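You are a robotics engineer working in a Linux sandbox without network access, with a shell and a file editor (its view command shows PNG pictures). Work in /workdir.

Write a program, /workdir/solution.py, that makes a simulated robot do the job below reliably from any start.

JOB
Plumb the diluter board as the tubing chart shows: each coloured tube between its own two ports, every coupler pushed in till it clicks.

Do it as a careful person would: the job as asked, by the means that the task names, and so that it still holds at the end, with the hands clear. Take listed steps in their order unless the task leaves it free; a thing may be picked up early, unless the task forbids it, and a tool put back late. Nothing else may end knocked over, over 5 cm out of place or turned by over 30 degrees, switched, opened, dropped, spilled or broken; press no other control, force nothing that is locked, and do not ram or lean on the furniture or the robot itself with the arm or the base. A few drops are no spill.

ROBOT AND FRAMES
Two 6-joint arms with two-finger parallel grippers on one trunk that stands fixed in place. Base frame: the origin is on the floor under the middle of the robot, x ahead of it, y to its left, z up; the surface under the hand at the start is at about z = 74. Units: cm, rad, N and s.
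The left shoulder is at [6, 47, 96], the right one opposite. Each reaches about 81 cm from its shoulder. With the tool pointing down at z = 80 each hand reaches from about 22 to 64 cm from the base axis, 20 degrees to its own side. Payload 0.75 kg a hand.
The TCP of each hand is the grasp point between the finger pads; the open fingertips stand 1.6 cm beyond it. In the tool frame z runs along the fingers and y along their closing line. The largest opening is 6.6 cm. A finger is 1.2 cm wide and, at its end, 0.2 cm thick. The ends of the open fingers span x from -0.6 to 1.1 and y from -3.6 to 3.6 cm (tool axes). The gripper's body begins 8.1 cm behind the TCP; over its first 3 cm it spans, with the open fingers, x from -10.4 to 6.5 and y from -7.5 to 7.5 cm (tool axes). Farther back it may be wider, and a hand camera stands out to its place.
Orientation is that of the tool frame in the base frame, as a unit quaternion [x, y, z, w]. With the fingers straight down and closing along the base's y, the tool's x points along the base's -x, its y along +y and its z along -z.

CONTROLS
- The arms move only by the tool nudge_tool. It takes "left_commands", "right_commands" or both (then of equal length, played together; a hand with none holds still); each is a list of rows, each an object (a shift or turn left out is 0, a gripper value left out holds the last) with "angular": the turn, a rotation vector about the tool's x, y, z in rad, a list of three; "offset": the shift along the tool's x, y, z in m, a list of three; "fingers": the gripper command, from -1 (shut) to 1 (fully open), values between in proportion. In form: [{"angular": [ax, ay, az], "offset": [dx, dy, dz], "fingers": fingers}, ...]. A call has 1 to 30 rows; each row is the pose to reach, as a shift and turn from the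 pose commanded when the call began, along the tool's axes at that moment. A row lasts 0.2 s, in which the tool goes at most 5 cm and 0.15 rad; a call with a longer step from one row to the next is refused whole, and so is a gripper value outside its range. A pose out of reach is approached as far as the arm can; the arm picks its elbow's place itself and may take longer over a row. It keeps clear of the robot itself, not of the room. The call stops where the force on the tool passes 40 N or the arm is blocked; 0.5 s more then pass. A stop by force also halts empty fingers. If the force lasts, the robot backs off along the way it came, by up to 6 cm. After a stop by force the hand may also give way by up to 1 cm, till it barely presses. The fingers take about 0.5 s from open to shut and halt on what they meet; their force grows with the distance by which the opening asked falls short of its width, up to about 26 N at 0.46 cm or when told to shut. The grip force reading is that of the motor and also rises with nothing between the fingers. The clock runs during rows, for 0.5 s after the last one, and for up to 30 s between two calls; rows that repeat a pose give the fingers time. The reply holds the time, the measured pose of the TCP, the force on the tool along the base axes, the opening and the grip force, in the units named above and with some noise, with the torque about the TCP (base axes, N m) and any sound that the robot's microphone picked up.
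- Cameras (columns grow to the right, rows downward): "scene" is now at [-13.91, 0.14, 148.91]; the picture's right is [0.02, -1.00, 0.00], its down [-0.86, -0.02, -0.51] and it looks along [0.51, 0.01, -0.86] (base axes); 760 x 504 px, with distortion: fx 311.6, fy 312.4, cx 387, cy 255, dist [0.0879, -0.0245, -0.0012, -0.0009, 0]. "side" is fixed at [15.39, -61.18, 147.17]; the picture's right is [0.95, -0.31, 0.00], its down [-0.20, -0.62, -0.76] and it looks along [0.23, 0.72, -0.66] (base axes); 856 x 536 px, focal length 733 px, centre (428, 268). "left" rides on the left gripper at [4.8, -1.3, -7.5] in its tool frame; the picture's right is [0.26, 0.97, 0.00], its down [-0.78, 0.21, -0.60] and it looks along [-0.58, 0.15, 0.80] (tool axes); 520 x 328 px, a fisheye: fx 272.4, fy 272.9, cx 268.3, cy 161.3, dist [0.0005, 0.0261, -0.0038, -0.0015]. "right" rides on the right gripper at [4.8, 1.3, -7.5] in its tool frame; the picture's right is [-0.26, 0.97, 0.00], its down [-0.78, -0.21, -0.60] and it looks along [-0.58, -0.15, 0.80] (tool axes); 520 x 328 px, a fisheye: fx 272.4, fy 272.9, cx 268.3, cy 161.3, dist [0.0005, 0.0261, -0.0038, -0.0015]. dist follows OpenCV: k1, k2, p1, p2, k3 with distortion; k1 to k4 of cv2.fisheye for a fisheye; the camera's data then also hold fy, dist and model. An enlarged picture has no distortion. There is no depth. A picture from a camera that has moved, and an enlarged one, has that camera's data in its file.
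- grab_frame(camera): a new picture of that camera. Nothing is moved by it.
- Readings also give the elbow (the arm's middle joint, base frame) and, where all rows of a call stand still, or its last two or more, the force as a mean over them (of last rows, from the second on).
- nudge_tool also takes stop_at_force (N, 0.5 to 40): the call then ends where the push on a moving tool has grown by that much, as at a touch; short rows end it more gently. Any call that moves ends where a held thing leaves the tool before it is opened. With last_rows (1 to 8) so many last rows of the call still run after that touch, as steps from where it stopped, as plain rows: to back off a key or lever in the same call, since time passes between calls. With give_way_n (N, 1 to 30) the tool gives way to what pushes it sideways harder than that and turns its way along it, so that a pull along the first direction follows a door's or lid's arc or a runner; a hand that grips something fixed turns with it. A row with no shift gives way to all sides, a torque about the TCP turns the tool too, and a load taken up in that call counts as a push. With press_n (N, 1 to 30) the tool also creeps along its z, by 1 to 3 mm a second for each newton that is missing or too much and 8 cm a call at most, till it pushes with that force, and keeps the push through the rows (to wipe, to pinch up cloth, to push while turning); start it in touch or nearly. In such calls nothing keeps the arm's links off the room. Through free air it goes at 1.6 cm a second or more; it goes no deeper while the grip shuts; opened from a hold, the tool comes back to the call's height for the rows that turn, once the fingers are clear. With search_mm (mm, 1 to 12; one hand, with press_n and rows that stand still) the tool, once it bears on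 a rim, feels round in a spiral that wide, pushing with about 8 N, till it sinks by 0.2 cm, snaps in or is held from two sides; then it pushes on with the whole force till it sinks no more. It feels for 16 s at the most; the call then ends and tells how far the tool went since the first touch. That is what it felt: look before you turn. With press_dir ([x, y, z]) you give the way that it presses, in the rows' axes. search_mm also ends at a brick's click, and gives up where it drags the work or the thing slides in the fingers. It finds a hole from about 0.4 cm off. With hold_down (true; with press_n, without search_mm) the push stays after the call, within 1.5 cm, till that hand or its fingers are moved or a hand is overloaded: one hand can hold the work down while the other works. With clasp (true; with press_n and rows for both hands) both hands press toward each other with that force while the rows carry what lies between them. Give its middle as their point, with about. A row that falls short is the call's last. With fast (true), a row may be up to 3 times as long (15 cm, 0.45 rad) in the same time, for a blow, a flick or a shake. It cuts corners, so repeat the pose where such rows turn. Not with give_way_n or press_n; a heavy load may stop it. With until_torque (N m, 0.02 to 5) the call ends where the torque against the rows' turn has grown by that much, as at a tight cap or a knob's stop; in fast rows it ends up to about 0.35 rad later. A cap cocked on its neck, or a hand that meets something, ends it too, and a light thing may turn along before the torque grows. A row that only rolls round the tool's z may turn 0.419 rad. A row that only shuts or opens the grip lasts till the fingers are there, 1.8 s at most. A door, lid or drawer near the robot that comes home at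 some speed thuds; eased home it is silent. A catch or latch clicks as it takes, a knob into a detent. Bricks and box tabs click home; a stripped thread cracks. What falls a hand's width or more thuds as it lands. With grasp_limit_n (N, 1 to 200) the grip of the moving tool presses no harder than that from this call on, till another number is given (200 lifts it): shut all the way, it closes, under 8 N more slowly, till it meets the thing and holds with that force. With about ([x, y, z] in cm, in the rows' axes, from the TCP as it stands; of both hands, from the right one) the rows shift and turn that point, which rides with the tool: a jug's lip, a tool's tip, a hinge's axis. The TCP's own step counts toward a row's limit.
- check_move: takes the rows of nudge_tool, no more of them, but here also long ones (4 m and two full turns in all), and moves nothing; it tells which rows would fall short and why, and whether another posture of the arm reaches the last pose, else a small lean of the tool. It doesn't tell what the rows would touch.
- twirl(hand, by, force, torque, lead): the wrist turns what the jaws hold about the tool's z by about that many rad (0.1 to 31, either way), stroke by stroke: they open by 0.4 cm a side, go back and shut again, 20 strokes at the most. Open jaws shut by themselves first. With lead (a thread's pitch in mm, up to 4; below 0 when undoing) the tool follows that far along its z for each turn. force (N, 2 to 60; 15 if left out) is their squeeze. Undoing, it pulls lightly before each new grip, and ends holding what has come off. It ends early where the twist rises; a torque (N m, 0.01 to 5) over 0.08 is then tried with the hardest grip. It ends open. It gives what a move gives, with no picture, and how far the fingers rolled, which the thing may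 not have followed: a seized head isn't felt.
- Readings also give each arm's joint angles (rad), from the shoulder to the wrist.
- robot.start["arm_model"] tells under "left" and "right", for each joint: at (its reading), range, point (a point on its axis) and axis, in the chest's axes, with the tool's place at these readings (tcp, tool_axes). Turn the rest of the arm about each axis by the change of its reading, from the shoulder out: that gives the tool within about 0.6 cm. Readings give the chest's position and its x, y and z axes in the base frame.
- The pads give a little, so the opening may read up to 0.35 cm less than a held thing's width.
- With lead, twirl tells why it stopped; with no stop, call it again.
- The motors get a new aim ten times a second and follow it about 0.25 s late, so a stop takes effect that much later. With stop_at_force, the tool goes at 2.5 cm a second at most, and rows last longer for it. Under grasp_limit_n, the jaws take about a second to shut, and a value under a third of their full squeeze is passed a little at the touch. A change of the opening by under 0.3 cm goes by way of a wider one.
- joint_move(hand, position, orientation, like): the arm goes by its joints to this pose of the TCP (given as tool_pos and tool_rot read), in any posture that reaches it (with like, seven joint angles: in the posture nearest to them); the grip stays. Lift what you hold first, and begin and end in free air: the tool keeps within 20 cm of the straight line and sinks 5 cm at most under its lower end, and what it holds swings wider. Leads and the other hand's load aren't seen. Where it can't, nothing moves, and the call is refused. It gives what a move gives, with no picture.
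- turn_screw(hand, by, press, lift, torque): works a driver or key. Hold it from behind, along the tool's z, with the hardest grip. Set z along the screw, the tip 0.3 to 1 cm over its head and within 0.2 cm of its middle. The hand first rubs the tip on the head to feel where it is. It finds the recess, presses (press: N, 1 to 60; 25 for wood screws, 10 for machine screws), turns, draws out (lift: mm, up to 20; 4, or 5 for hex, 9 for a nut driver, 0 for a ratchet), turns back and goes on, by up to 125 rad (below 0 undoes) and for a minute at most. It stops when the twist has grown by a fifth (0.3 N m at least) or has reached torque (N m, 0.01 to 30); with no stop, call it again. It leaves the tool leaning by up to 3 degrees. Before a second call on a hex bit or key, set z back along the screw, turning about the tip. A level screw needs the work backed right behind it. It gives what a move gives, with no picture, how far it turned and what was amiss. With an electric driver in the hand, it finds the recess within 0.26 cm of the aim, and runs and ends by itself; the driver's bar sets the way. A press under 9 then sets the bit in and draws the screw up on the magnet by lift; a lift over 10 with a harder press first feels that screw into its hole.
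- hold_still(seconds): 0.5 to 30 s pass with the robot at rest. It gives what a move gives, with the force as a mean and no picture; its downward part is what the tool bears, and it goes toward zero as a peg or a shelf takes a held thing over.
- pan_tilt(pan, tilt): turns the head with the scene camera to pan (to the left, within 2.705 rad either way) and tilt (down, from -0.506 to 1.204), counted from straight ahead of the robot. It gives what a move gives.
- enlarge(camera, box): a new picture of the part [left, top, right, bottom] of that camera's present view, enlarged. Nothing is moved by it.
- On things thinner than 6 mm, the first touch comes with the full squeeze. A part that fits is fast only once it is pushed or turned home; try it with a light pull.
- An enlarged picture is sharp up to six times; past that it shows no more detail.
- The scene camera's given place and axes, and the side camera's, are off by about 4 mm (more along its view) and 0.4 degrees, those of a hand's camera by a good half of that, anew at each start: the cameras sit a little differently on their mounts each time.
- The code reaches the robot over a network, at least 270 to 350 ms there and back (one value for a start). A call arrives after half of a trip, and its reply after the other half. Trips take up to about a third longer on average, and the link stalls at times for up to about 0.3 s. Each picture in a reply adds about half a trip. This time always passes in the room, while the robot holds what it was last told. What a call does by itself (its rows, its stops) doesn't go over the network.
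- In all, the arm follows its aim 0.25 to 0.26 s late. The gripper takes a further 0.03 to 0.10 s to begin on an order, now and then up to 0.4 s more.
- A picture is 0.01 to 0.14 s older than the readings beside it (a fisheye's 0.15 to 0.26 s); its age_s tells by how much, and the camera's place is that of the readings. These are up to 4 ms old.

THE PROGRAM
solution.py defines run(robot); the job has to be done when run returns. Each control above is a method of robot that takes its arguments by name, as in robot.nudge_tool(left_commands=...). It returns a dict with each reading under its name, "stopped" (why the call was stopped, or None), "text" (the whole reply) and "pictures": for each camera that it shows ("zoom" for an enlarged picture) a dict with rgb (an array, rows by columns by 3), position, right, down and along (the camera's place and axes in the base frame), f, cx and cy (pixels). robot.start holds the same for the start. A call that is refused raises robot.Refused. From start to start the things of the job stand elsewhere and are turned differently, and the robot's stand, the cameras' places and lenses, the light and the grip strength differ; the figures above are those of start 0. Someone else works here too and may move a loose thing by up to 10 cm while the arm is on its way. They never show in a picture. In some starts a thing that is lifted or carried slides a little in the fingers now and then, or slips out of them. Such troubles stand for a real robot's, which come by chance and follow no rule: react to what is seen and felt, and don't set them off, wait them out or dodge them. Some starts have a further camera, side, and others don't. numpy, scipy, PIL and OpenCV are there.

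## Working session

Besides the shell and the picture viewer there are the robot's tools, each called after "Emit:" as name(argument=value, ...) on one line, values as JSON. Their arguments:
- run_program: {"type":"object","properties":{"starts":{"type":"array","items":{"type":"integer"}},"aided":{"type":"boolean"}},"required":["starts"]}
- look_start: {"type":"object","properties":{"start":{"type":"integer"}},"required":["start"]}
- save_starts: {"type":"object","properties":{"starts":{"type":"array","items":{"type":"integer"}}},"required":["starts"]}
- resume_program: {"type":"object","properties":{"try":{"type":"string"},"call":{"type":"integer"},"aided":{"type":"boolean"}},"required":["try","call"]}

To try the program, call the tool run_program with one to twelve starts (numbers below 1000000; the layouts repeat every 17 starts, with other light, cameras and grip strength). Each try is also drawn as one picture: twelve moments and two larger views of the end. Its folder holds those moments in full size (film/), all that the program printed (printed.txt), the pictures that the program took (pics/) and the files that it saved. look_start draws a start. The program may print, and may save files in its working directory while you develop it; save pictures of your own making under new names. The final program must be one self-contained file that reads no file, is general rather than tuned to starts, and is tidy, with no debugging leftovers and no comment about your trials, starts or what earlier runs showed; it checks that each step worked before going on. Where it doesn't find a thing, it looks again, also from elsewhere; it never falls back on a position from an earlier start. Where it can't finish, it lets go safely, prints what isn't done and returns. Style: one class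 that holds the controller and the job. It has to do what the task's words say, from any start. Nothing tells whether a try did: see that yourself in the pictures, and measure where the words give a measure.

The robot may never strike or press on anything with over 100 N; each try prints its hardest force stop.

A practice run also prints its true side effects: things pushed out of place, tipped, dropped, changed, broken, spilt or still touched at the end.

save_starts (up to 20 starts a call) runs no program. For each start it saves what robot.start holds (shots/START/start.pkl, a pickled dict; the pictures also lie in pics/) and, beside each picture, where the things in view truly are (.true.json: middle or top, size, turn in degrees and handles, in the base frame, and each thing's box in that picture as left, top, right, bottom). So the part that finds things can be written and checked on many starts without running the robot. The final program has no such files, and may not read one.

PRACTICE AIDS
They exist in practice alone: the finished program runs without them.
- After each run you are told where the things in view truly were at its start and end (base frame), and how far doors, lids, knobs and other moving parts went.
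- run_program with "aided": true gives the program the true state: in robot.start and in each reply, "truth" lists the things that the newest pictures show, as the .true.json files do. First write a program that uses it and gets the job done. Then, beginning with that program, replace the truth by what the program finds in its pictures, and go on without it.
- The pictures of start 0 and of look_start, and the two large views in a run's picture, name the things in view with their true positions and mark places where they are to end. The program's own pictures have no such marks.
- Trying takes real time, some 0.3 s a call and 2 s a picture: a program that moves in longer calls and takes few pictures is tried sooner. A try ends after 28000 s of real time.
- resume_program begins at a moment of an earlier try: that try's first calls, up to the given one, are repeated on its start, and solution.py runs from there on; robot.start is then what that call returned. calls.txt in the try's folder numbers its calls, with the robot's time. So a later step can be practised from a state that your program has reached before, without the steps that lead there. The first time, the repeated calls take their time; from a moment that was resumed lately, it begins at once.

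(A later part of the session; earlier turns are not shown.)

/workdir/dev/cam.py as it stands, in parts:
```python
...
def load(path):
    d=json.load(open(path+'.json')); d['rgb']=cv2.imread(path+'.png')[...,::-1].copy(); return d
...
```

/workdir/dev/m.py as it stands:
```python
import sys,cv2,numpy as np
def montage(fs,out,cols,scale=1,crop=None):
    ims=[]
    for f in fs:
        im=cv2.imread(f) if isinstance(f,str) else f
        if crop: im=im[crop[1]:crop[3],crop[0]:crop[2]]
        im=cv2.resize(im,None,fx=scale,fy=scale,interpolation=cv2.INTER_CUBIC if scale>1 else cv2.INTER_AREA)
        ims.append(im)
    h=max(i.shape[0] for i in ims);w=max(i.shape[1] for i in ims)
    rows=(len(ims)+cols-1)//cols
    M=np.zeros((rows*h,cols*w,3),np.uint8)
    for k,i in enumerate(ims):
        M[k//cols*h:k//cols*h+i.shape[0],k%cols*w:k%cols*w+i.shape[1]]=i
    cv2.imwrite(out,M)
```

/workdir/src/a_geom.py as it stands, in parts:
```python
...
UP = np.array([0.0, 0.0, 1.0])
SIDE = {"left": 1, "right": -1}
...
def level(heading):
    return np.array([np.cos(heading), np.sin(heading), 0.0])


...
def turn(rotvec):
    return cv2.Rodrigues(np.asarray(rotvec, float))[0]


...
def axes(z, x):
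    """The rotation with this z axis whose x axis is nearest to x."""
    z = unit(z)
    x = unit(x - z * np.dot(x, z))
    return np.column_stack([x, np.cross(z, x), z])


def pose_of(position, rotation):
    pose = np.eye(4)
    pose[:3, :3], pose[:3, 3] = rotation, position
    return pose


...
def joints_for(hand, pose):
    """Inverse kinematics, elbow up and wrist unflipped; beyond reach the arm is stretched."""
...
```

Emit:
run_program(starts=[1,3,4,7,8,9,11,13], aided=true)

```text
start 1: the program ran to its end; ended at 62 s after 31 calls; force stops 0; side effects: none; picture: runs/010_start1/film.png
truly, at the start (base frame, cm): black tube middle [30.9, -5.6, 74.3]; black coupler middle [29.5, 13.4, 74.7], turned 4.0 degrees; black coupler middle [31.9, -24.6, 74.7], turned 4.0 degrees; blue tube middle [33.0, -1.4, 74.3]; blue coupler middle [33.2, 13.6, 74.7], turned -1.0 degrees; blue coupler middle [32.6, -16.4, 74.7], turned -1.0 degrees; green tube middle [37.0, 5.9, 74.4]; green coupler middle [37.4, 19.4, 74.7], turned -2.0 degrees; green coupler middle [36.4, -7.6, 74.7], turned -2.0 degrees; red tube middle [38.4, -6.3, 74.4]; red coupler middle [39.1, 6.2, 74.7], turned -4.0 degrees; red coupler middle [37.5, -18.7, 74.7], turned -4.0 degrees; yellow tube middle [43.5, 11.2, 74.4]; yellow coupler middle [44.5, 23.6, 74.7], turned -5.0 degrees; yellow coupler middle [42.5, -1.3, 74.7], turned -5.0 degrees
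truly, at the end (base frame, cm): black tube middle [30.9, -5.6, 74.3]; black coupler middle [29.5, 13.4, 74.7], turned 4.0 degrees; black coupler middle [31.9, -24.6, 74.7], turned 4.0 degrees; blue tube middle [33.0, -1.4, 74.3]; blue coupler middle [33.2, 13.6, 74.7], turned -1.0 degrees; blue coupler middle [32.6, -16.4, 74.7], turned -1.0 degrees; green tube middle [37.0, 5.9, 74.4]; green coupler middle [37.4, 19.4, 74.7], turned -2.0 degrees; green coupler middle [36.4, -7.6, 74.7], turned -2.0 degrees; red tube middle [38.4, -6.3, 74.4]; red coupler middle [39.1, 6.2, 74.7], turned -4.0 degrees; red coupler middle [37.5, -18.7, 74.7], turned -4.0 degrees; yellow tube middle [43.5, 11.2, 74.4]; yellow coupler middle [44.5, 23.6, 74.7], turned -5.0 degrees; yellow coupler middle [42.5, -1.3, 74.7], turned -5.0 degrees; thumb nut middle [46.7, -52.8, 82.8], turned -90.0 degrees
left err [ 0.15 -0.17 -0.07] [ 0.46  0.46 -0.  ] [ 0.08 -0.37  2.08  0.01  1.44  0.08]
right err [-0.06  0.08 -0.01] [-0.34  0.34 -0.  ] [ 0.08 -0.38  2.09  0.01  1.44  0.08]
left err [-0.14  0.11  0.11] [-0.38  0.42 -0.3 ] [ 1.1   0.76  1.12 -0.27  1.88 -0.4 ]
left err [ 0.3  -0.07  0.35] [-0.55 -0.22 -0.  ] [ 1.1   0.89  1.15 -0.26  1.71 -0.37]
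left err [ 0.    0.3  -1.83] [0.84 1.56 0.28] [ 1.1   0.81  1.11 -0.26  1.87 -0.41]
left err [-0.23 -0.01  0.14] [ 0.82 -0.64 -0.12] [ 0.79  0.74  1.16 -0.47  1.7  -0.81]
left err [ 0.37 -0.26  1.52] [-1.37 -1.3  -0.54] [ 0.79  0.83  1.21 -0.49  1.54 -0.73]
left err [-0.2   0.27 -1.69] [1.29 1.47 1.02] [ 0.79  0.78  1.16 -0.49  1.7  -0.81]
left err [-0.15 -0.06  0.48] [ 0.47 -0.2   0.56] [ 0.46  0.36  1.61  1.03  0.84 -1.55]
left err [ 0.18 -0.27  1.4 ] [-0.92 -1.54  0.99] [ 0.46  0.56  1.73  1.37  0.71 -1.99]
left err [-0.1   0.11 -1.98] [ 0.34  1.42 -1.84] [ 0.46  0.39  1.63  1.04  0.81 -1.54]
left err [ 0.64 -0.33  0.64] [ 1.49 -1.49  0.57] [ 0.07 -0.38  2.07  0.02  1.43  0.06]
right err [ 0.1  -0.36  0.09] [0.21 0.16 0.25] [ 0.97  0.46  1.67 -0.39  1.57 -0.55]
right err [0.44 0.27 0.42] [ 0.26 -0.09  0.36] [ 0.97  0.63  1.67 -0.4   1.4  -0.48]
right err [-0.4  -0.23 -1.25] [-0.55  1.18 -0.62] [ 0.98  0.49  1.67 -0.39  1.56 -0.54]
right err [0.11 0.37 0.99] [ 0.57 -0.89 -0.06] [ 0.92  0.75  1.11 -0.36  1.83 -0.58]
right err [0.04 0.15 0.57] [-0.06 -0.44  0.07] [ 0.92  0.87  1.17 -0.34  1.66 -0.52]
right err [-0.28 -0.33 -1.7 ] [-1.06  1.42 -0.59] [ 0.92  0.79  1.14 -0.35  1.81 -0.57]
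right err [ 0.05 -0.17  0.17] [-0.42 -0.47 -0.21] [ 0.45  0.37  1.62  1.05  0.84 -1.56]
right err [0.47 0.15 1.52] [ 0.91 -0.98 -0.74] [ 0.46  0.56  1.71  1.34  0.71 -1.96]
right err [-0.23 -0.26 -1.75] [-0.63  1.33  1.45] [ 0.46  0.39  1.64  1.03  0.82 -1.55]
right err [0.15 0.43 0.43] [-1.49 -1.72 -0.8 ] [ 0.08 -0.4   2.09  0.02  1.42  0.06]

start 3: the program ran to its end; ended at 57 s after 27 calls; force stops 0; side effects: none; picture: runs/010_start3/film.png
truly, at the start (base frame, cm): black tube middle [28.6, 7.2, 74.3]; black coupler middle [28.1, 26.2, 74.7], turned 1.0 degrees; black coupler middle [28.7, -11.8, 74.7], turned 1.0 degrees; blue tube middle [32.4, -4.2, 74.3]; blue coupler middle [33.8, 10.8, 74.7], turned -6.0 degrees; blue coupler middle [30.8, -19.1, 74.7], turned -6.0 degrees; green tube middle [38.1, 10.2, 74.4]; green coupler middle [38.8, 23.6, 74.7], turned -4.0 degrees; green coupler middle [37.2, -3.3, 74.7], turned -4.0 degrees; red tube middle [43.8, -13.6, 74.4]; red coupler middle [42.3, -1.2, 74.7], turned 9.0 degrees; red coupler middle [43.7, -26.1, 74.7], turned -4.0 degrees; yellow tube middle [40.6, -2.6, 74.4]; yellow coupler middle [43.8, 9.5, 74.7], turned -15.0 degrees; yellow coupler middle [37.3, -14.6, 74.7], turned -15.0 degrees
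truly, at the end (base frame, cm): black tube middle [28.6, 7.2, 74.3]; black coupler middle [28.1, 26.2, 74.7], turned 1.0 degrees; black coupler middle [28.7, -11.8, 74.7], turned 1.0 degrees; blue tube middle [32.4, -4.2, 74.3]; blue coupler middle [33.8, 10.8, 74.7], turned -6.0 degrees; blue coupler middle [30.8, -19.1, 74.7], turned -6.0 degrees; green tube middle [38.1, 10.2, 74.4]; green coupler middle [38.8, 23.6, 74.7], turned -4.0 degrees; green coupler middle [37.2, -3.3, 74.7], turned -4.0 degrees; red tube middle [43.8, -13.6, 74.4]; red coupler middle [42.3, -1.2, 74.7], turned 9.0 degrees; red coupler middle [43.7, -26.1, 74.7], turned -4.0 degrees; yellow tube middle [40.6, -2.6, 74.4]; yellow coupler middle [43.8, 9.5, 74.7], turned -15.0 degrees; yellow coupler middle [37.3, -14.6, 74.7], turned -15.0 degrees; thumb nut middle [46.7, -52.8, 82.8], turned -90.0 degrees
left err [ 0.07 -0.04 -0.12] [ 0.46  0.23 -0.11] [ 0.08 -0.38  2.09  0.01  1.43  0.08]
right err [ 0.05  0.13 -0.18] [-0.69  0.57 -0.  ] [ 0.08 -0.37  2.09  0.01  1.44  0.08]
left err [0.08 0.19 0.08] [-0.08  0.3  -0.67] [ 1.    0.39  1.79 -0.33  1.56 -0.43]
left err [ 0.32 -0.27  0.34] [-0.01 -0.28 -0.13] [ 1.    0.56  1.81 -0.34  1.37 -0.38]
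left err [-0.22  0.46 -1.04] [0.33 1.   0.59] [ 1.    0.41  1.81 -0.33  1.54 -0.44]
unreach left yellow
left err [-0.57 -0.15 -0.57] [ 1.45  0.75 -0.79] [ 0.47  0.37  1.62  1.03  0.85 -1.53]
left err [ 0.64 -0.59  2.06] [-1.21 -1.67  1.67] [ 0.47  0.55  1.7   1.35  0.71 -1.97]
left err [-0.07  0.17 -1.95] [ 0.65  0.97 -1.47] [ 0.46  0.4   1.63  1.05  0.82 -1.56]
left err [ 0.32 -0.11  0.57] [ 1.26 -1.49  0.23] [ 0.07 -0.39  2.08  0.02  1.43  0.06]
right err [-0.03 -0.21 -0.04] [0.37 0.67 0.  ] [ 1.15  0.79  1.07 -0.29  1.89 -0.45]
right err [0.23 0.13 0.3 ] [ 0.27 -0.05  0.31] [ 1.14  0.92  1.1  -0.27  1.73 -0.4 ]
right err [-0.13 -0.39 -1.67] [-0.74  1.5  -0.3 ] [ 1.14  0.82  1.08 -0.28  1.88 -0.44]
right err [0.07 0.15 0.11] [-0.7  -1.14  0.16] [ 0.76  0.67  1.28 -0.47  1.64 -0.79]
right err [0.28 0.29 1.32] [ 0.88 -1.    0.27] [ 0.76  0.77  1.34 -0.49  1.49 -0.71]
right err [-0.35 -0.35 -1.71] [-0.97  1.17 -0.99] [ 0.76  0.7   1.32 -0.49  1.62 -0.78]
right err [-0.08  0.25  0.47] [-0.45  0.16 -0.58] [ 0.46  0.37  1.6   1.02  0.84 -1.53]
right err [0.19 0.27 1.58] [ 0.81 -1.43 -1.04] [ 0.46  0.55  1.72  1.36  0.71 -1.98]
right err [-0.09 -0.16 -1.91] [-0.53  1.16  1.68] [ 0.46  0.39  1.63  1.04  0.82 -1.55]
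right err [0.24 0.14 0.53] [-1.37 -1.26 -0.34] [ 0.07 -0.39  2.08  0.02  1.43  0.06]

start 4: the program ran to its end; ended at 62 s after 31 calls; force stops 0; side effects: none; picture: runs/010_start4/film.png
truly, at the start (base frame, cm): black tube middle [23.4, -1.1, 74.3]; black coupler middle [23.7, 17.9, 74.7], turned -1.0 degrees; black coupler middle [22.8, -20.1, 74.7], turned -1.0 degrees; blue tube middle [29.0, -3.4, 74.3]; blue coupler middle [27.3, 11.5, 74.7], turned 6.0 degrees; blue coupler middle [30.5, -18.4, 74.7], turned 6.0 degrees; green tube middle [30.2, 5.9, 74.4]; green coupler middle [28.0, 19.2, 74.7], turned 9.0 degrees; green coupler middle [32.1, -7.5, 74.7], turned 9.0 degrees; red tube middle [36.5, -5.4, 74.4]; red coupler middle [35.4, 7.1, 74.7], turned 5.0 degrees; red coupler middle [37.5, -17.8, 74.7], turned 5.0 degrees; yellow tube middle [40.1, 8.3, 74.4]; yellow coupler middle [41.4, 20.8, 74.7], turned -7.0 degrees; yellow coupler middle [38.6, -4.1, 74.7], turned -7.0 degrees; tubing chart middle [70.1, -10.0, 87.3], turned -90.0 degrees
truly, at the end (base frame, cm): black tube middle [23.4, -1.1, 74.3]; black coupler middle [23.7, 17.9, 74.7], turned -1.0 degrees; black coupler middle [22.8, -20.1, 74.7], turned -1.0 degrees; blue tube middle [29.0, -3.4, 74.3]; blue coupler middle [27.3, 11.5, 74.7], turned 6.0 degrees; blue coupler middle [30.5, -18.4, 74.7], turned 6.0 degrees; green tube middle [30.2, 5.9, 74.4]; green coupler middle [28.0, 19.2, 74.7], turned 9.0 degrees; green coupler middle [32.1, -7.5, 74.7], turned 9.0 degrees; red tube middle [36.5, -5.4, 74.4]; red coupler middle [35.4, 7.1, 74.7], turned 5.0 degrees; red coupler middle [37.5, -17.8, 74.7], turned 5.0 degrees; yellow tube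 middle [40.1, 8.3, 74.4]; yellow coupler middle [41.4, 20.8, 74.7], turned -7.0 degrees; yellow coupler middle [38.6, -4.1, 74.7], turned -7.0 degrees; thumb nut middle [41.7, -52.8, 82.8], turned -90.0 degrees
left err [ 0.05  0.12 -0.13] [ 0.57  0.57 -0.23] [ 0.07 -0.37  2.09  0.01  1.44  0.07]
right err [-0.02 -0.02  0.08] [-0.46  0.57  0.23] [ 0.08 -0.38  2.08  0.01  1.45  0.08]
left err [0.06 0.04 0.08] [-0.76  0.16 -0.42] [ 1.19  0.53  1.54 -0.26  1.69 -0.35]
left err [ 0.35 -0.34  0.39] [-0.23 -0.03  0.02] [ 1.19  0.69  1.55 -0.25  1.52 -0.32]
left err [-0.17  0.67 -1.24] [0.53 1.58 0.12] [ 1.19  0.55  1.56 -0.25  1.68 -0.35]
left err [-0.24 -0.26  0.71] [ 0.17 -1.51 -0.3 ] [ 0.87  0.71  1.19 -0.45  1.71 -0.76]
left err [-0.02 -0.24  0.13] [-0.13  0.02  0.31] [ 0.88  0.86  1.22 -0.46  1.56 -0.69]
left err [-0.18  0.04 -1.57] [0.56 1.17 1.  ] [ 0.88  0.76  1.19 -0.47  1.7  -0.76]
left err [0.33 0.23 0.61] [ 0.11 -0.11  0.01] [ 0.45  0.37  1.6   1.02  0.85 -1.53]
left err [ 0.3  -0.25  1.61] [-0.67 -1.41  0.97] [ 0.46  0.55  1.72  1.35  0.72 -1.97]
left err [-0.41 -0.07 -2.02] [ 0.96  1.17 -1.53] [ 0.47  0.39  1.64  1.05  0.82 -1.55]
left err [0.32 0.18 0.51] [ 1.49 -1.26  0.11] [ 0.05 -0.39  2.08  0.03  1.43  0.05]
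right err [-0.09 -0.42 -0.12] [0.46 0.3  0.52] [ 1.18  0.47  1.67 -0.23  1.64 -0.3 ]
right err [0.26 0.28 0.12] [ 0.42  0.3  -0.35] [ 1.18  0.64  1.66 -0.23  1.47 -0.28]
right err [ 0.1  -0.3  -0.94] [-0.52  1.11 -0.33] [ 1.17  0.5   1.65 -0.23  1.64 -0.32]
right err [-0.2  -0.04  0.83] [-0.22 -1.54  0.48] [ 0.96  0.71  1.18 -0.4   1.76 -0.66]
right err [0.19 0.11 0.36] [ 0.21 -0.41 -0.16] [ 0.96  0.86  1.21 -0.4   1.61 -0.6 ]
right err [-0.24  0.03 -1.6 ] [-0.95  1.51 -0.76] [ 0.97  0.78  1.15 -0.41  1.77 -0.66]
right err [-0.06  0.07  0.5 ] [-0.4  -0.11 -0.23] [ 0.46  0.36  1.61  1.03  0.84 -1.54]
right err [0.32 0.2  1.53] [ 1.03 -1.43 -0.96] [ 0.46  0.55  1.72  1.36  0.71 -1.98]
right err [-0.08 -0.14 -2.09] [-1.03  1.17  1.38] [ 0.46  0.4   1.63  1.04  0.83 -1.56]
right err [0.24 0.36 0.63] [-1.49 -1.37 -0.11] [ 0.08 -0.39  2.08  0.02  1.43  0.07]

start 7: the program ran to its end; ended at 60 s after 31 calls; force stops 0; side effects: none; picture: runs/010_start7/film.png
truly, at the start (base frame, cm): black tube middle [24.9, -0.2, 74.3]; black coupler middle [24.9, 18.8, 74.7], turned -1.0 degrees; black coupler middle [24.5, -19.2, 74.7], turned -1.0 degrees; blue tube middle [40.2, -12.6, 74.3]; blue coupler middle [41.3, 2.3, 74.7], turned -6.0 degrees; blue coupler middle [39.1, -27.6, 74.7], turned -4.0 degrees; green tube middle [34.5, 11.6, 74.6]; green coupler middle [39.1, 24.3, 74.7], turned -22.0 degrees; green coupler middle [29.3, -0.9, 74.7], turned 159.0 degrees; red tube middle [35.2, -9.5, 74.4]; red coupler middle [35.8, 3.0, 74.7], turned -3.0 degrees; red coupler middle [34.5, -22.0, 74.7], turned -3.0 degrees; yellow tube middle [34.9, 11.7, 74.4]; yellow coupler middle [31.7, 23.8, 74.7], turned 15.0 degrees; yellow coupler middle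 [37.9, -0.4, 74.7], turned 14.0 degrees; crusted mirror middle [52.5, -40.0, 76.0], turned -90.0 degrees
truly, at the end (base frame, cm): black tube middle [24.9, -0.2, 74.3]; black coupler middle [24.9, 18.8, 74.7], turned -1.0 degrees; black coupler middle [24.5, -19.2, 74.7], turned -1.0 degrees; blue tube middle [40.2, -12.6, 74.3]; blue coupler middle [41.3, 2.3, 74.7], turned -6.0 degrees; blue coupler middle [39.1, -27.6, 74.7], turned -4.0 degrees; green tube middle [34.5, 11.6, 74.6]; green coupler middle [39.1, 24.3, 74.7], turned -22.0 degrees; green coupler middle [29.3, -0.9, 74.7], turned 159.0 degrees; red tube middle [35.2, -9.5, 74.4]; red coupler middle [35.8, 3.0, 74.7], turned -3.0 degrees; red coupler middle [34.5, -22.0, 74.7], turned -3.0 degrees; yellow tube middle [34.9, 11.7, 74.4]; yellow coupler middle [31.7, 23.8, 74.7], turned 15.0 degrees; yellow coupler middle [37.9, -0.4, 74.7], turned 14.0 degrees; thumb nut middle [41.7, -52.8, 82.8], turned -90.0 degrees
left err [ 0.22 -0.11 -0.13] [ 0.46  0.57 -0.  ] [ 0.08 -0.37  2.08  0.01  1.44  0.08]
right err [ 0.13  0.   -0.05] [-0.92  0.46  0.11] [ 0.07 -0.37  2.08  0.02  1.44  0.07]
left err [-0.18  0.26  0.01] [-0.52  0.23 -0.61] [ 1.16  0.52  1.57 -0.27  1.67 -0.36]
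left err [ 0.17 -0.32  0.54] [-0.48 -0.39  0.  ] [ 1.16  0.67  1.58 -0.26  1.5  -0.33]
left err [ 0.01  0.44 -1.26] [0.42 1.69 0.4 ] [ 1.15  0.56  1.56 -0.26  1.67 -0.37]
left err [-0.21  0.16 -0.23] [0.51 0.26 0.27] [ 0.9   0.55  1.52 -0.25  1.7  -0.37]
left err [ 0.43 -0.7   1.26] [-0.24 -1.92 -0.24] [ 0.9   0.67  1.53 -0.25  1.53 -0.33]
left err [-0.3   0.27 -1.33] [ 0.58  1.23 -0.01] [ 0.9   0.57  1.53 -0.25  1.68 -0.36]
left err [ 0.02 -0.26  0.17] [ 1.01  0.15 -0.33] [ 0.46  0.38  1.59  1.02  0.85 -1.52]
left err [ 0.43 -0.29  1.57] [-0.91 -1.09  1.28] [ 0.46  0.56  1.71  1.34  0.71 -1.97]
left err [-0.27  0.17 -1.96] [ 0.75  1.08 -1.43] [ 0.46  0.39  1.64  1.05  0.82 -1.56]
left err [ 0.21 -0.06  0.62] [ 1.6  -1.6   0.46] [ 0.06 -0.4   2.08  0.03  1.43  0.05]
right err [ 0.01 -0.38 -0.17] [0.44 0.74 0.58] [ 1.16  0.51  1.59 -0.26  1.67 -0.34]
right err [0.31 0.33 0.29] [ 0.65 -0.29 -0.04] [ 1.15  0.67  1.6  -0.26  1.49 -0.31]
right err [-0.22 -0.26 -1.27] [-0.6   1.59 -0.38] [ 1.16  0.55  1.58 -0.24  1.67 -0.35]
right err [-0.27  0.12  0.83] [-0.3  -1.56  0.25] [ 0.93  0.57  1.42 -0.33  1.69 -0.53]
right err [0.34 0.15 0.25] [ 0.25 -0.03 -0.23] [ 0.93  0.75  1.44 -0.35  1.53 -0.48]
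right err [-0.19 -0.44 -1.18] [-0.44  1.38 -0.63] [ 0.93  0.62  1.43 -0.36  1.68 -0.53]
right err [0.01 0.05 0.08] [-0.49 -0.36  0.18] [ 0.46  0.37  1.61  1.04  0.84 -1.55]
right err [0.61 0.05 1.6 ] [ 0.98 -0.97 -0.6 ] [ 0.46  0.56  1.71  1.33  0.71 -1.95]
right err [-0.41 -0.02 -1.92] [-0.77  0.72  1.45] [ 0.46  0.39  1.65  1.06  0.82 -1.57]
right err [0.2  0.26 0.92] [-1.26 -1.37 -0.57] [ 0.08 -0.4   2.07  0.02  1.44  0.06]

start 8: the program ran to its end; ended at 57 s after 27 calls; force stops 0; side effects: none; picture: runs/010_start8/film.png
truly, at the start (base frame, cm): black tube middle [28.6, -6.7, 74.3]; black coupler middle [29.1, 12.3, 74.7], turned -2.0 degrees; black coupler middle [27.7, -25.7, 74.7], turned -2.0 degrees; blue tube middle [35.2, -12.6, 74.3]; blue coupler middle [32.5, 2.2, 74.7], turned 10.0 degrees; blue coupler middle [37.7, -27.4, 74.7], turned 10.0 degrees; green tube middle [40.6, 6.8, 74.4]; green coupler middle [44.3, 19.8, 74.7], turned -17.0 degrees; green coupler middle [36.6, -6.1, 74.7], turned -16.0 degrees; red tube middle [40.9, -7.4, 74.6]; red coupler middle [36.4, 4.3, 74.7], turned 9.0 degrees; red coupler middle [44.8, -19.2, 74.7], turned 17.0 degrees; yellow tube middle [43.2, 0.1, 74.6]; yellow coupler middle [40.1, 12.2, 74.7], turned 3.0 degrees; yellow coupler middle [46.0, -12.1, 74.7], turned 13.0 degrees
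truly, at the end (base frame, cm): black tube middle [28.6, -6.7, 74.3]; black coupler middle [29.1, 12.3, 74.7], turned -2.0 degrees; black coupler middle [27.7, -25.7, 74.7], turned -2.0 degrees; blue tube middle [35.2, -12.6, 74.3]; blue coupler middle [32.5, 2.2, 74.7], turned 10.0 degrees; blue coupler middle [37.7, -27.4, 74.7], turned 10.0 degrees; green tube middle [40.6, 6.8, 74.4]; green coupler middle [44.3, 19.8, 74.7], turned -17.0 degrees; green coupler middle [36.6, -6.1, 74.7], turned -16.0 degrees; red tube middle [40.9, -7.4, 74.6]; red coupler middle [36.4, 4.3, 74.7], turned 9.0 degrees; red coupler middle [44.8, -19.2, 74.7], turned 17.0 degrees; yellow tube middle [43.2, 0.1, 74.6]; yellow coupler middle [40.1, 12.2, 74.7], turned 3.0 degrees; yellow coupler middle [46.0, -12.1, 74.7], turned 13.0 degrees; thumb nut middle [46.7, -57.8, 82.8], turned -90.0 degrees
left err [ 0.02 -0.06 -0.21] [0.57 0.34 0.11] [ 0.08 -0.38  2.09  0.01  1.43  0.07]
right err [ 0.02  0.27 -0.19] [-0.34  0.46 -0.23] [ 0.09 -0.38  2.09  0.01  1.43  0.08]
left err [0.25 0.1  0.09] [-0.42  0.5  -0.62] [ 1.14  0.78  1.09 -0.31  1.87 -0.46]
left err [ 0.27 -0.11  0.41] [-0.44 -0.17 -0.12] [ 1.14  0.9   1.13 -0.29  1.71 -0.42]
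left err [-0.2   0.42 -1.66] [0.87 1.75 0.43] [ 1.14  0.81  1.11 -0.29  1.86 -0.46]
unreach left yellow
left err [-0.01  0.01  0.22] [ 0.95 -0.83 -0.43] [ 0.45  0.37  1.61  1.05  0.85 -1.55]
left err [ 0.37 -0.2   1.62] [-0.85 -1.33  1.16] [ 0.46  0.55  1.72  1.35  0.71 -1.98]
left err [-0.14  0.23 -2.  ] [ 0.49  1.34 -1.74] [ 0.46  0.39  1.64  1.04  0.82 -1.55]
left err [ 0.25 -0.26  0.45] [ 1.6  -1.49  0.57] [ 0.07 -0.39  2.08  0.03  1.42  0.06]
right err [ 0.27 -0.31  0.19] [-0.04 -0.14  0.96] [ 1.    0.39  1.77 -0.32  1.57 -0.42]
right err [0.18 0.18 0.33] [ 0.13 -0.13 -0.01] [ 1.01  0.57  1.8  -0.32  1.38 -0.36]
right err [-0.1  -0.4  -1.03] [-0.18  1.18 -0.28] [ 1.01  0.42  1.78 -0.32  1.55 -0.42]
right err [-0.2   0.36  0.75] [ 0.32 -0.87  0.11] [ 0.89  0.74  1.12 -0.55  1.63 -0.96]
right err [0.25 0.27 0.48] [ 0.2  -0.18  0.11] [ 0.88  0.88  1.16 -0.56  1.49 -0.87]
right err [-0.22 -0.46 -1.82] [-1.03  1.12 -1.01] [ 0.88  0.78  1.15 -0.56  1.61 -0.95]
right err [-0.1   0.12  0.48] [-0.73 -0.18  0.03] [ 0.46  0.37  1.6   1.03  0.85 -1.53]
right err [0.24 0.22 1.52] [ 0.67 -1.41 -0.97] [ 0.46  0.55  1.72  1.35  0.71 -1.98]
right err [ 0.06 -0.17 -1.94] [-0.1   1.12  1.47] [ 0.46  0.39  1.63  1.04  0.81 -1.55]
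right err [0.29 0.26 0.68] [-1.37 -1.26 -0.46] [ 0.07 -0.39  2.07  0.02  1.44  0.06]

start 9: the program ran to its end; ended at 60 s after 31 calls; force stops 0; side effects: none; picture: runs/010_start9/film.png
truly, at the start (base frame, cm): black tube middle [29.3, 6.5, 74.3]; black coupler middle [29.2, 25.5, 74.7], turned 0.0 degrees; black coupler middle [29.1, -12.5, 74.7], turned 0.0 degrees; blue tube middle [33.0, -0.7, 74.3]; blue coupler middle [31.9, 14.3, 74.7], turned 4.0 degrees; blue coupler middle [33.8, -15.7, 74.7], turned 4.0 degrees; green tube middle [37.4, 10.2, 74.4]; green coupler middle [38.1, 23.7, 74.7], turned -4.0 degrees; green coupler middle [36.5, -3.2, 74.7], turned -4.0 degrees; red tube middle [41.8, -4.6, 74.4]; red coupler middle [39.4, 7.6, 74.7], turned 9.0 degrees; red coupler middle [44.3, -16.9, 74.7], turned 12.0 degrees; yellow tube middle [43.9, 9.2, 74.4]; yellow coupler middle [42.2, 21.6, 74.7], turned 5.0 degrees; yellow coupler middle [46.2, -3.1, 74.7], turned 12.0 degrees
truly, at the end (base frame, cm): black tube middle [29.3, 6.5, 74.3]; black coupler middle [29.2, 25.5, 74.7], turned 0.0 degrees; black coupler middle [29.1, -12.5, 74.7], turned 0.0 degrees; blue tube middle [33.0, -0.7, 74.3]; blue coupler middle [31.9, 14.3, 74.7], turned 4.0 degrees; blue coupler middle [33.8, -15.7, 74.7], turned 4.0 degrees; green tube middle [37.4, 10.2, 74.4]; green coupler middle [38.1, 23.7, 74.7], turned -4.0 degrees; green coupler middle [36.5, -3.2, 74.7], turned -4.0 degrees; red tube middle [41.8, -4.6, 74.4]; red coupler middle [39.4, 7.6, 74.7], turned 9.0 degrees; red coupler middle [44.3, -16.9, 74.7], turned 12.0 degrees; yellow tube middle [43.9, 9.2, 74.4]; yellow coupler middle [42.2, 21.6,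 74.7], turned 5.0 degrees; yellow coupler middle [46.2, -3.1, 74.7], turned 12.0 degrees; thumb nut middle [46.7, -47.8, 82.8], turned -90.0 degrees
left err [ 0.11 -0.09  0.02] [ 0.34  0.46 -0.11] [ 0.08 -0.37  2.08  0.01  1.44  0.08]
right err [ 0.01  0.1  -0.05] [-0.57  0.34 -0.  ] [ 0.08 -0.38  2.09  0.01  1.44  0.08]
left err [0.05 0.19 0.09] [-0.18  0.33 -0.81] [ 1.    0.42  1.74 -0.35  1.57 -0.46]
left err [ 0.3 -0.3  0.3] [-0.6  -0.39 -0.1 ] [ 1.    0.58  1.77 -0.36  1.38 -0.4 ]
left err [-0.22  0.5  -1.12] [0.42 1.36 0.42] [ 1.    0.44  1.76 -0.35  1.55 -0.46]
left err [-0.   -0.27  0.88] [ 0.18 -1.16  0.28] [ 0.8   0.81  0.98 -0.37  1.88 -0.63]
left err [ 0.31 -0.22  0.38] [-0.29 -0.29 -0.33] [ 0.8   0.95  1.03 -0.37  1.72 -0.56]
left err [-0.35  0.3  -1.66] [1.01 1.76 0.92] [ 0.8   0.86  1.01 -0.38  1.86 -0.62]
left err [ 0.02 -0.08  0.43] [ 0.08 -0.33  0.65] [ 0.46  0.36  1.61  1.04  0.84 -1.55]
left err [ 0.2  -0.16  1.47] [-0.78 -1.28  0.58] [ 0.46  0.55  1.72  1.35  0.71 -1.97]
left err [-0.18  0.21 -1.9 ] [ 0.6   1.24 -1.71] [ 0.46  0.39  1.64  1.04  0.82 -1.55]
left err [ 0.36 -0.26  0.58] [ 1.37 -1.72  0.69] [ 0.07 -0.39  2.08  0.02  1.42  0.06]
right err [-0.01 -0.31  0.04] [0.22 0.23 0.27] [ 1.13  0.77  1.11 -0.28  1.87 -0.44]
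right err [0.28 0.2  0.33] [ 0.53 -0.03  0.12] [ 1.13  0.9   1.12 -0.28  1.72 -0.4 ]
right err [-0.22 -0.39 -1.65] [-0.77  1.59 -0.84] [ 1.13  0.81  1.1  -0.27  1.87 -0.44]
right err [-0.03  0.04  1.39] [ 0.01 -1.2   0.97] [ 0.89  0.87  0.86 -0.5   1.83 -0.89]
right err [0.32 0.06 0.17] [ 0.35 -0.17 -0.32] [ 0.89  1.01  0.91 -0.5   1.66 -0.82]
right err [-0.29 -0.27 -1.8 ] [-0.99  0.91 -0.74] [ 0.89  0.92  0.89 -0.5   1.8  -0.88]
right err [-0.08  0.15  0.66] [-0.27 -0.4  -0.1 ] [ 0.46  0.36  1.61  1.03  0.84 -1.53]
right err [0.41 0.15 1.61] [ 0.98 -0.99 -0.96] [ 0.46  0.55  1.71  1.34  0.71 -1.96]
right err [-0.25 -0.13 -2.01] [-0.96  1.17  1.53] [ 0.46  0.39  1.63  1.04  0.82 -1.55]
right err [0.16 0.23 0.37] [-1.37 -1.49 -0.34] [ 0.07 -0.4   2.09  0.02  1.42  0.06]

start 11: the program ran to its end; ended at 58 s after 27 calls; force stops 0; side effects: none; picture: runs/010_start11/film.png
truly, at the start (base frame, cm): black tube middle [42.4, -10.1, 74.3]; black coupler middle [46.1, 8.5, 74.7], turned -10.0 degrees; black coupler middle [38.4, -28.7, 74.7], turned -11.0 degrees; blue tube middle [30.2, -10.3, 74.3]; blue coupler middle [32.4, 4.6, 74.7], turned -9.0 degrees; blue coupler middle [27.8, -25.1, 74.7], turned -9.0 degrees; green tube middle [35.9, 1.3, 74.4]; green coupler middle [35.2, 14.8, 74.7], turned 2.0 degrees; green coupler middle [36.3, -12.2, 74.7], turned 2.0 degrees; red tube middle [39.3, -8.3, 74.4]; red coupler middle [41.1, 4.1, 74.7], turned -9.0 degrees; red coupler middle [37.3, -20.6, 74.7], turned -9.0 degrees; yellow tube middle [44.3, 3.9, 74.7]; yellow coupler middle [42.4, 16.3, 74.7], turned 6.0 degrees; yellow coupler middle [46.3, -8.4, 74.7], turned 3.0 degrees; crusted mirror middle [57.5, -40.0, 76.0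], turned -90.0 degrees
truly, at the end (base frame, cm): black tube middle [42.4, -10.1, 74.3]; black coupler middle [46.1, 8.5, 74.7], turned -10.0 degrees; black coupler middle [38.4, -28.7, 74.7], turned -11.0 degrees; blue tube middle [30.2, -10.3, 74.3]; blue coupler middle [32.4, 4.6, 74.7], turned -9.0 degrees; blue coupler middle [27.8, -25.1, 74.7], turned -9.0 degrees; green tube middle [35.9, 1.3, 74.4]; green coupler middle [35.2, 14.8, 74.7], turned 2.0 degrees; green coupler middle [36.3, -12.2, 74.7], turned 2.0 degrees; red tube middle [39.3, -8.3, 74.4]; red coupler middle [41.1, 4.1, 74.7], turned -9.0 degrees; red coupler middle [37.3, -20.6, 74.7], turned -9.0 degrees; yellow tube middle [44.3, 3.9, 74.7]; yellow coupler middle [42.4, 16.3, 74.7], turned 6.0 degrees; yellow coupler middle [46.3, -8.4, 74.7], turned 3.0 degrees; thumb nut middle [46.7, -52.8, 82.8], turned -90.0 degrees
left err [ 0.31 -0.23 -0.1 ] [ 0.34  0.   -0.11] [ 0.09 -0.37  2.08  0.01  1.43  0.09]
right err [ 0.09 -0.05 -0.11] [-0.69  0.23  0.11] [ 0.07 -0.38  2.09  0.01  1.43  0.07]
unreach left black
left err [-0.4   0.   -0.26] [-0.59  0.56  0.09] [ 0.87  1.05  0.58 -0.39  2.07 -0.64]
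left err [ 0.25 -0.04  0.44] [ 0.22 -0.4  -0.04] [ 0.85  1.16  0.6  -0.35  1.94 -0.59]
left err [-0.22  0.55 -2.08] [0.94 1.54 0.42] [ 0.86  1.08  0.58 -0.38  2.06 -0.64]
left err [-0.16 -0.24  0.84] [ 0.45 -0.44  0.29] [ 0.46  0.36  1.6   1.03  0.85 -1.53]
left err [ 0.45 -0.17  1.64] [-0.98 -0.99  0.96] [ 0.46  0.55  1.71  1.34  0.71 -1.96]
left err [-0.1   0.25 -1.9 ] [ 0.53  1.16 -1.68] [ 0.46  0.39  1.64  1.04  0.82 -1.55]
left err [0.4  0.03 0.54] [ 1.37 -1.6   0.46] [ 0.06 -0.39  2.08  0.02  1.42  0.05]
right err [-0.14 -0.22 -0.01] [0.09 0.24 0.28] [ 0.74  0.56  1.49 -0.37  1.65 -0.54]
right err [0.34 0.16 0.52] [ 0.5   0.04 -0.45] [ 0.74  0.71  1.5  -0.38  1.5  -0.5 ]
right err [-0.23 -0.23 -1.48] [-0.8   1.22 -0.34] [ 0.74  0.6   1.49 -0.37  1.64 -0.54]
right err [-0.11  0.22  1.41] [ 0.98 -0.78  0.49] [ 0.89  0.69  1.19 -0.34  1.82 -0.51]
right err [0.32 0.37 0.17] [ 0.2  -0.54  0.32] [ 0.88  0.86  1.21 -0.32  1.65 -0.46]
right err [-0.24 -0.4  -1.5 ] [-0.99  1.4  -0.55] [ 0.88  0.75  1.21 -0.33  1.79 -0.52]
right err [-0.02  0.17  0.38] [-0.58 -0.11  0.13] [ 0.46  0.37  1.6   1.03  0.85 -1.53]
right err [0.32 0.25 1.66] [ 0.97 -1.3  -1.12] [ 0.46  0.55  1.72  1.35  0.71 -1.97]
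right err [ 0.06 -0.24 -2.11] [-0.71  1.27  1.49] [ 0.46  0.4   1.63  1.04  0.82 -1.55]
right err [0.27 0.1  0.44] [-1.37 -1.37 -0.  ] [ 0.07 -0.39  2.08  0.02  1.43  0.07]

start 13: the program ran to its end; ended at 49 s after 23 calls; force stops 0; side effects: none; picture: runs/010_start13/film.png
truly, at the start (base frame, cm): black tube middle [29.0, -18.6, 74.3]; black coupler middle [23.9, -0.3, 74.7], turned 14.0 degrees; black coupler middle [34.1, -36.9, 74.7], turned 15.0 degrees; blue tube middle [28.8, -15.6, 74.6]; blue coupler middle [29.7, -0.7, 74.7], turned 1.0 degrees; blue coupler middle [25.6, -30.2, 74.7], turned -22.0 degrees; green tube middle [32.4, 1.4, 74.4]; green coupler middle [32.5, 14.9, 74.7], turned 1.0 degrees; green coupler middle [31.3, -12.0, 74.7], turned -5.0 degrees; red tube middle [34.2, -9.0, 74.4]; red coupler middle [34.5, 3.5, 74.7], turned -1.0 degrees; red coupler middle [33.2, -21.5, 74.7], turned -6.0 degrees; yellow tube middle [40.7, -10.4, 74.4]; yellow coupler middle [40.3, 2.1, 74.7], turned 1.0 degrees; yellow coupler middle [40.8, -22.9, 74.7], turned 1.0 degrees; crusted mirror middle [52.5, -50.0, 76.0], turned -90.0 degrees
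truly, at the end (base frame, cm): black tube middle [29.0, -18.6, 74.3]; black coupler middle [23.9, -0.3, 74.7], turned 14.0 degrees; black coupler middle [34.1, -36.9, 74.7], turned 15.0 degrees; blue tube middle [28.8, -15.6, 74.6]; blue coupler middle [29.7, -0.7, 74.7], turned 1.0 degrees; blue coupler middle [25.6, -30.2, 74.7], turned -22.0 degrees; green tube middle [32.4, 1.4, 74.4]; green coupler middle [32.5, 14.9, 74.7], turned 1.0 degrees; green coupler middle [31.3, -12.0, 74.7], turned -5.0 degrees; red tube middle [34.2, -9.0, 74.4]; red coupler middle [34.5, 3.5, 74.7], turned -1.0 degrees; red coupler middle [33.2, -21.5, 74.7], turned -6.0 degrees; yellow tube middle [40.7, -10.4, 74.4]; yellow coupler middle [40.3, 2.1, 74.7], turned 1.0 degrees; yellow coupler middle [40.8, -22.9, 74.7], turned 1.0 degrees; thumb nut middle [41.7, -62.8, 82.8], turned -90.0 degrees
left err [ 0.13 -0.35 -0.01] [0.8  0.11 0.23] [ 0.09 -0.38  2.09  0.01  1.43  0.08]
right err [ 0.26 -0.04  0.09] [-0.34  0.11 -0.11] [ 0.08 -0.37  2.08  0.01  1.44  0.07]
unreach left black
unreach left yellow
left err [-0.46  0.58 -0.21] [-0.12  0.87 -0.1 ] [ 0.46  0.35  1.65  1.02  0.83 -1.54]
left err [ 0.66 -0.41  0.78] [-0.51 -0.9   0.46] [ 0.46  0.58  1.69  1.34  0.71 -1.96]
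left err [-0.08  0.14 -2.06] [ 0.88  1.37 -1.29] [ 0.46  0.4   1.63  1.04  0.82 -1.55]
left err [ 0.25 -0.2   0.12] [ 1.72 -1.37  0.57] [ 0.07 -0.39  2.09  0.03  1.41  0.05]
right err [-0.03  0.1   0.2 ] [0.19 0.05 0.85] [ 0.78  0.19  2.1  -0.6   1.27 -0.74]
right err [0.12 0.09 0.1 ] [ 0.35  0.04 -0.13] [ 0.78  0.4   2.14 -0.67  1.06 -0.6 ]
right err [-0.35 -0.48 -0.86] [-0.97  0.84 -1.14] [ 0.78  0.21  2.12 -0.6   1.26 -0.76]
right err [0.39 0.14 0.66] [ 0.62 -0.38  0.15] [ 0.96  0.58  1.42 -0.34  1.7  -0.51]
right err [0.28 0.29 0.28] [ 0.13 -0.55  0.58] [ 0.96  0.73  1.46 -0.33  1.52 -0.44]
right err [-0.3  -0.43 -1.25] [-1.    1.48 -0.22] [ 0.96  0.62  1.45 -0.33  1.69 -0.49]
right err [-0.1   0.16  0.32] [-1.03 -0.3   0.17] [ 0.46  0.37  1.6   1.03  0.85 -1.54]
right err [0.32 0.21 1.41] [ 0.6  -1.34 -0.94] [ 0.46  0.56  1.72  1.35  0.72 -1.98]
right err [-0.1  -0.03 -1.69] [-0.31  1.21  1.57] [ 0.46  0.39  1.63  1.04  0.81 -1.54]
right err [0.42 0.08 0.35] [-1.26 -1.26 -0.46] [ 0.07 -0.39  2.08  0.02  1.42  0.06]
```

```bash
ls /workdir/runs
```

```text
002_start0
003_start0
004_start0
005_start0
006_start0
007_start0
008_start0
009_start0
010_start1
010_start11
010_start13
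010_start3
010_start4
010_start7
010_start8
010_start9
```

```bash
cd /workdir; cat > dev/fr.py <<'EOF'
exec(open('src/a_geom.py').read())
import pickle,glob
np.set_printoptions(precision=3, suppress=True, linewidth=200)
def T(s,h): return pose_of(s[h+'_tool_pos'],Rotation.from_quat(s[h+'_tool_rot']).as_matrix())
for d in sorted(glob.glob('runs/010_*')):
    st,log=pickle.load(open(d+'/log.pkl','rb'))
    for h in SIDE:
        cmd=T(st,h); cmd[:3,:3]=axes(-UP,level(np.pi)); D=[]
        for name,tag,k,s in log:
            if h+'_commands' in k:
                P=[cmd]+[cmd@pose_of(np.array(r['offset'])*100,turn(r['angular'])) for r in k[h+'_commands']]
                Q=np.array([joints_for(h,p) for p in P]); cmd=P[-1]
                qm=np.array(s[h+'_joint angles'])[[0,1,3,4,5,6]]
                D.append((Q[-1]-Q[0],Q[-1]-qm,Q[-1]))
        D=np.array(D)
        out=[]
        for j in range(6):
            up=D[:,0,j]>0.04; dn=D[:,0,j]<-0.04
            out.append('%+5.1f(%.1f)/%+5.1f(%.1f)'%(1e3*D[up,1,j].mean(),1e3*D[up,1,j].std(),1e3*D[dn,1,j].mean(),1e3*D[dn,1,j].std()))
        print(d[-7:],h[0],' '.join(out))
        if d.endswith('start1') and h=='left':
            for r in D: print('   ',r[0],r[1]*1e3,r[2])
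EOF
python3 dev/fr.py 2>/dev/null
```

```text
_start1 l  -5.3(0.0)/ -3.2(4.3)  +5.0(3.9)/-26.4(5.3) +15.2(9.3)/ -1.6(8.7) +22.4(7.2)/ -2.6(5.8)  -9.0(7.2)/-15.5(5.8)  +0.2(8.8)/ -3.1(12.0)
    [-0.814 -0.57   0.671  0.009 -0.111 -0.813] [ -5.66  -20.169  24.464   0.311 -23.438  -2.06 ] [ 0.076 -0.39   2.106  0.009  1.415  0.077]
    [ 1.023  1.153 -0.984 -0.279  0.447 -0.473] [ -5.334  -1.378   7.536  -4.465 -18.908   4.576] [ 1.1    0.763  1.123 -0.269  1.861 -0.396]
    [-0.005  0.133  0.03   0.015 -0.164  0.035] [ -3.438   6.021   4.782   3.735 -18.543   8.901] [ 1.095  0.896  1.153 -0.254  1.697 -0.361]
    [ 0.001 -0.124 -0.033  0.     0.16  -0.038] [  0.05  -34.086   5.374   2.975  -8.563   8.396] [ 1.096  0.772  1.119 -0.254  1.857 -0.399]
    [-0.308 -0.066  0.051 -0.226 -0.173 -0.406] [  1.472 -31.34   11.283  -4.698 -15.602   3.437] [ 0.788  0.706  1.17  -0.48   1.684 -0.805]
    [ 0.002  0.136  0.038 -0.014 -0.155  0.081] [ 3.596  9.001 -2.775 -5.084 -6.699 10.992] [ 0.791  0.842  1.208 -0.494  1.529 -0.724]
    [ 0.002 -0.092 -0.048 -0.     0.157 -0.075] [  3.196 -29.956   0.975  -4.218  -8.498  11.434] [ 0.792  0.75   1.16  -0.494  1.687 -0.799]
    [-0.331 -0.414  0.466  1.554 -0.865 -0.772] [  0.302 -27.028  16.901  29.683 -19.196 -25.441] [ 0.461  0.336  1.626  1.06   0.822 -1.57 ]
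    [ 0.002  0.227  0.096  0.323 -0.124 -0.431] [  0.473   6.453  -0.786  15.191  -9.292 -10.392] [ 0.463  0.563  1.722  1.382  0.698 -2.001]
    [-0.002 -0.191 -0.104 -0.34   0.118  0.452] [ -2.463 -21.71  -13.291   7.137   3.363 -10.596] [ 0.462  0.372  1.619  1.042  0.815 -1.55 ]
    [-0.395 -0.773  0.471 -1.025  0.6    1.609] [ -8.867 -20.272  23.894  -8.378 -12.298   0.156] [ 0.066 -0.4    2.09   0.018  1.416  0.059]
_start1 r  +0.6(0.0)/ -2.3(2.0)  +5.9(6.4)/-19.4(4.9) +16.6(4.9)/ +1.6(7.8) +23.5(6.1)/ +4.0(11.1)  -8.0(3.3)/-16.5(3.5)  +4.8(13.0)/ -3.2(12.6)
start11 l  -8.3(0.0)/ -4.6(5.1)  -4.5(7.9)/-23.7(4.3) +20.6(6.2)/ -0.5(12.0) +27.0(4.9)/ +4.8(8.9)  -4.5(8.9)/-13.0(6.2)  -1.1(14.0)/-11.8(13.5)
start11 r  -3.4(3.5)/ -3.6(4.8)  +6.9(2.7)/-24.3(4.3) +19.2(6.2)/ -3.3(8.7) +29.9(0.4)/ +3.3(10.0)  -6.5(4.4)/-13.7(5.5)  +1.0(12.3)/ -5.9(17.8)
start13 l  -2.4(0.0)/ -7.0(6.8)  +9.3(2.9)/-23.4(2.6) +22.0(11.1)/ +5.2(5.2) +31.9(0.8)/ +5.2(17.0) -11.1(0.1)/-18.3(9.3)  -8.1(20.6)/-26.3(15.1)
start13 r  -0.8(0.7)/ -0.1(0.7)  +6.0(6.0)/-21.1(5.5) +14.4(8.0)/ -2.1(3.4) +14.7(10.3)/ -1.1(8.1)  -5.7(2.6)/-12.5(4.1)  +3.1(10.8)/ -3.9(12.9)
_start3 l  +2.0(0.0)/ -0.2(0.7)  +8.6(1.6)/-18.0(4.6) +14.5(6.6)/ -4.1(0.8) +28.9(3.7)/ +1.4(7.5)  -8.0(4.1)/-15.0(5.1)  +2.3(10.9)/ -8.1(14.9)
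_start3 r  -4.2(0.0)/ +0.1(2.8)  +5.7(1.9)/-23.4(3.5) +15.3(6.6)/ -4.1(1.6) +31.5(1.6)/ -0.9(7.3)  -7.5(6.0)/-15.0(3.6)  +5.5(11.2)/ -4.4(15.2)
_start4 l  -2.9(0.0)/ +5.1(5.0)  +5.1(1.3)/-24.6(6.9) +20.6(4.8)/ -2.1(4.9) +32.8(0.5)/ -0.5(8.7)  -9.1(4.2)/-14.8(4.7)  +3.6(16.4)/ -8.6(16.0)
_start4 r  -3.5(0.0)/ -0.2(2.7) +12.4(3.4)/-23.3(3.8) +22.8(10.7)/ -8.8(8.7) +31.5(5.1)/ +0.2(8.4)  -9.4(3.3)/-16.8(12.3)  +3.6(10.4)/ -7.6(17.4)
_start7 l  -3.4(0.0)/ -0.7(2.1)  +9.4(2.8)/-19.7(5.3) +17.4(5.5)/ -9.1(4.9) +28.3(5.5)/ +1.2(9.8)  -5.0(5.3)/-13.9(6.2)  +3.2(13.6)/-12.1(14.1)
_start7 r  +1.5(0.0)/ -1.3(2.0)  +5.0(2.9)/-22.9(4.6) +23.7(6.3)/ -1.3(3.4) +33.4(7.5)/ -1.8(5.6) -12.6(6.4)/-16.8(5.2)  +2.0(9.4)/ -7.3(16.4)
_start8 l  -1.8(0.0)/ -1.6(1.3)  +1.6(3.4)/-24.1(5.4) +17.8(5.8)/ +5.4(2.9) +30.5(3.1)/ +3.5(10.9) -11.8(2.7)/-17.4(1.9)  -0.3(13.2)/ -8.0(15.9)
_start8 r  +0.8(0.0)/ -2.9(3.1)  +7.6(2.9)/-19.1(4.8) +10.9(7.2)/ -8.2(0.7) +24.0(2.6)/ -2.9(4.5)  -3.0(4.5)/-14.7(3.9)  +5.4(4.8)/ -4.9(9.0)
_start9 l  -0.8(0.0)/ -2.9(1.9)  +5.1(2.1)/-21.5(6.0) +10.6(10.0)/-11.5(3.1) +26.1(3.1)/ +0.5(7.5)  -5.0(5.0)/-12.7(7.7)  +0.8(8.5)/ -3.9(11.2)
_start9 r  -1.6(0.0)/ -1.6(2.3)  +4.6(4.6)/-25.6(3.7) +18.6(9.0)/ -0.1(8.9) +31.9(6.2)/ +2.0(10.0)  -6.7(7.1)/-15.7(5.2)  +3.3(16.6)/ -3.0(19.4)
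```

```bash
cd /workdir; ls runs/010_start1/pics | grep png; python3 -c "
import sys; sys.path.insert(0,'dev')
from m import montage
import glob
fs=[sorted(glob.glob(f'runs/010_start{i}/pics/*zoom.png'))[0] for i in [1,3,4,7,8,9,11,13]]
montage(fs[:6],'view/a.png',2,1)
"
```

```text
000_left.png
000_right.png
000_scene.png
000_side.png
005_zoom.png
006_zoom.png
010_zoom.png
015_zoom.png
020_zoom.png
027_zoom.png
032_zoom.png
037_zoom.png
```

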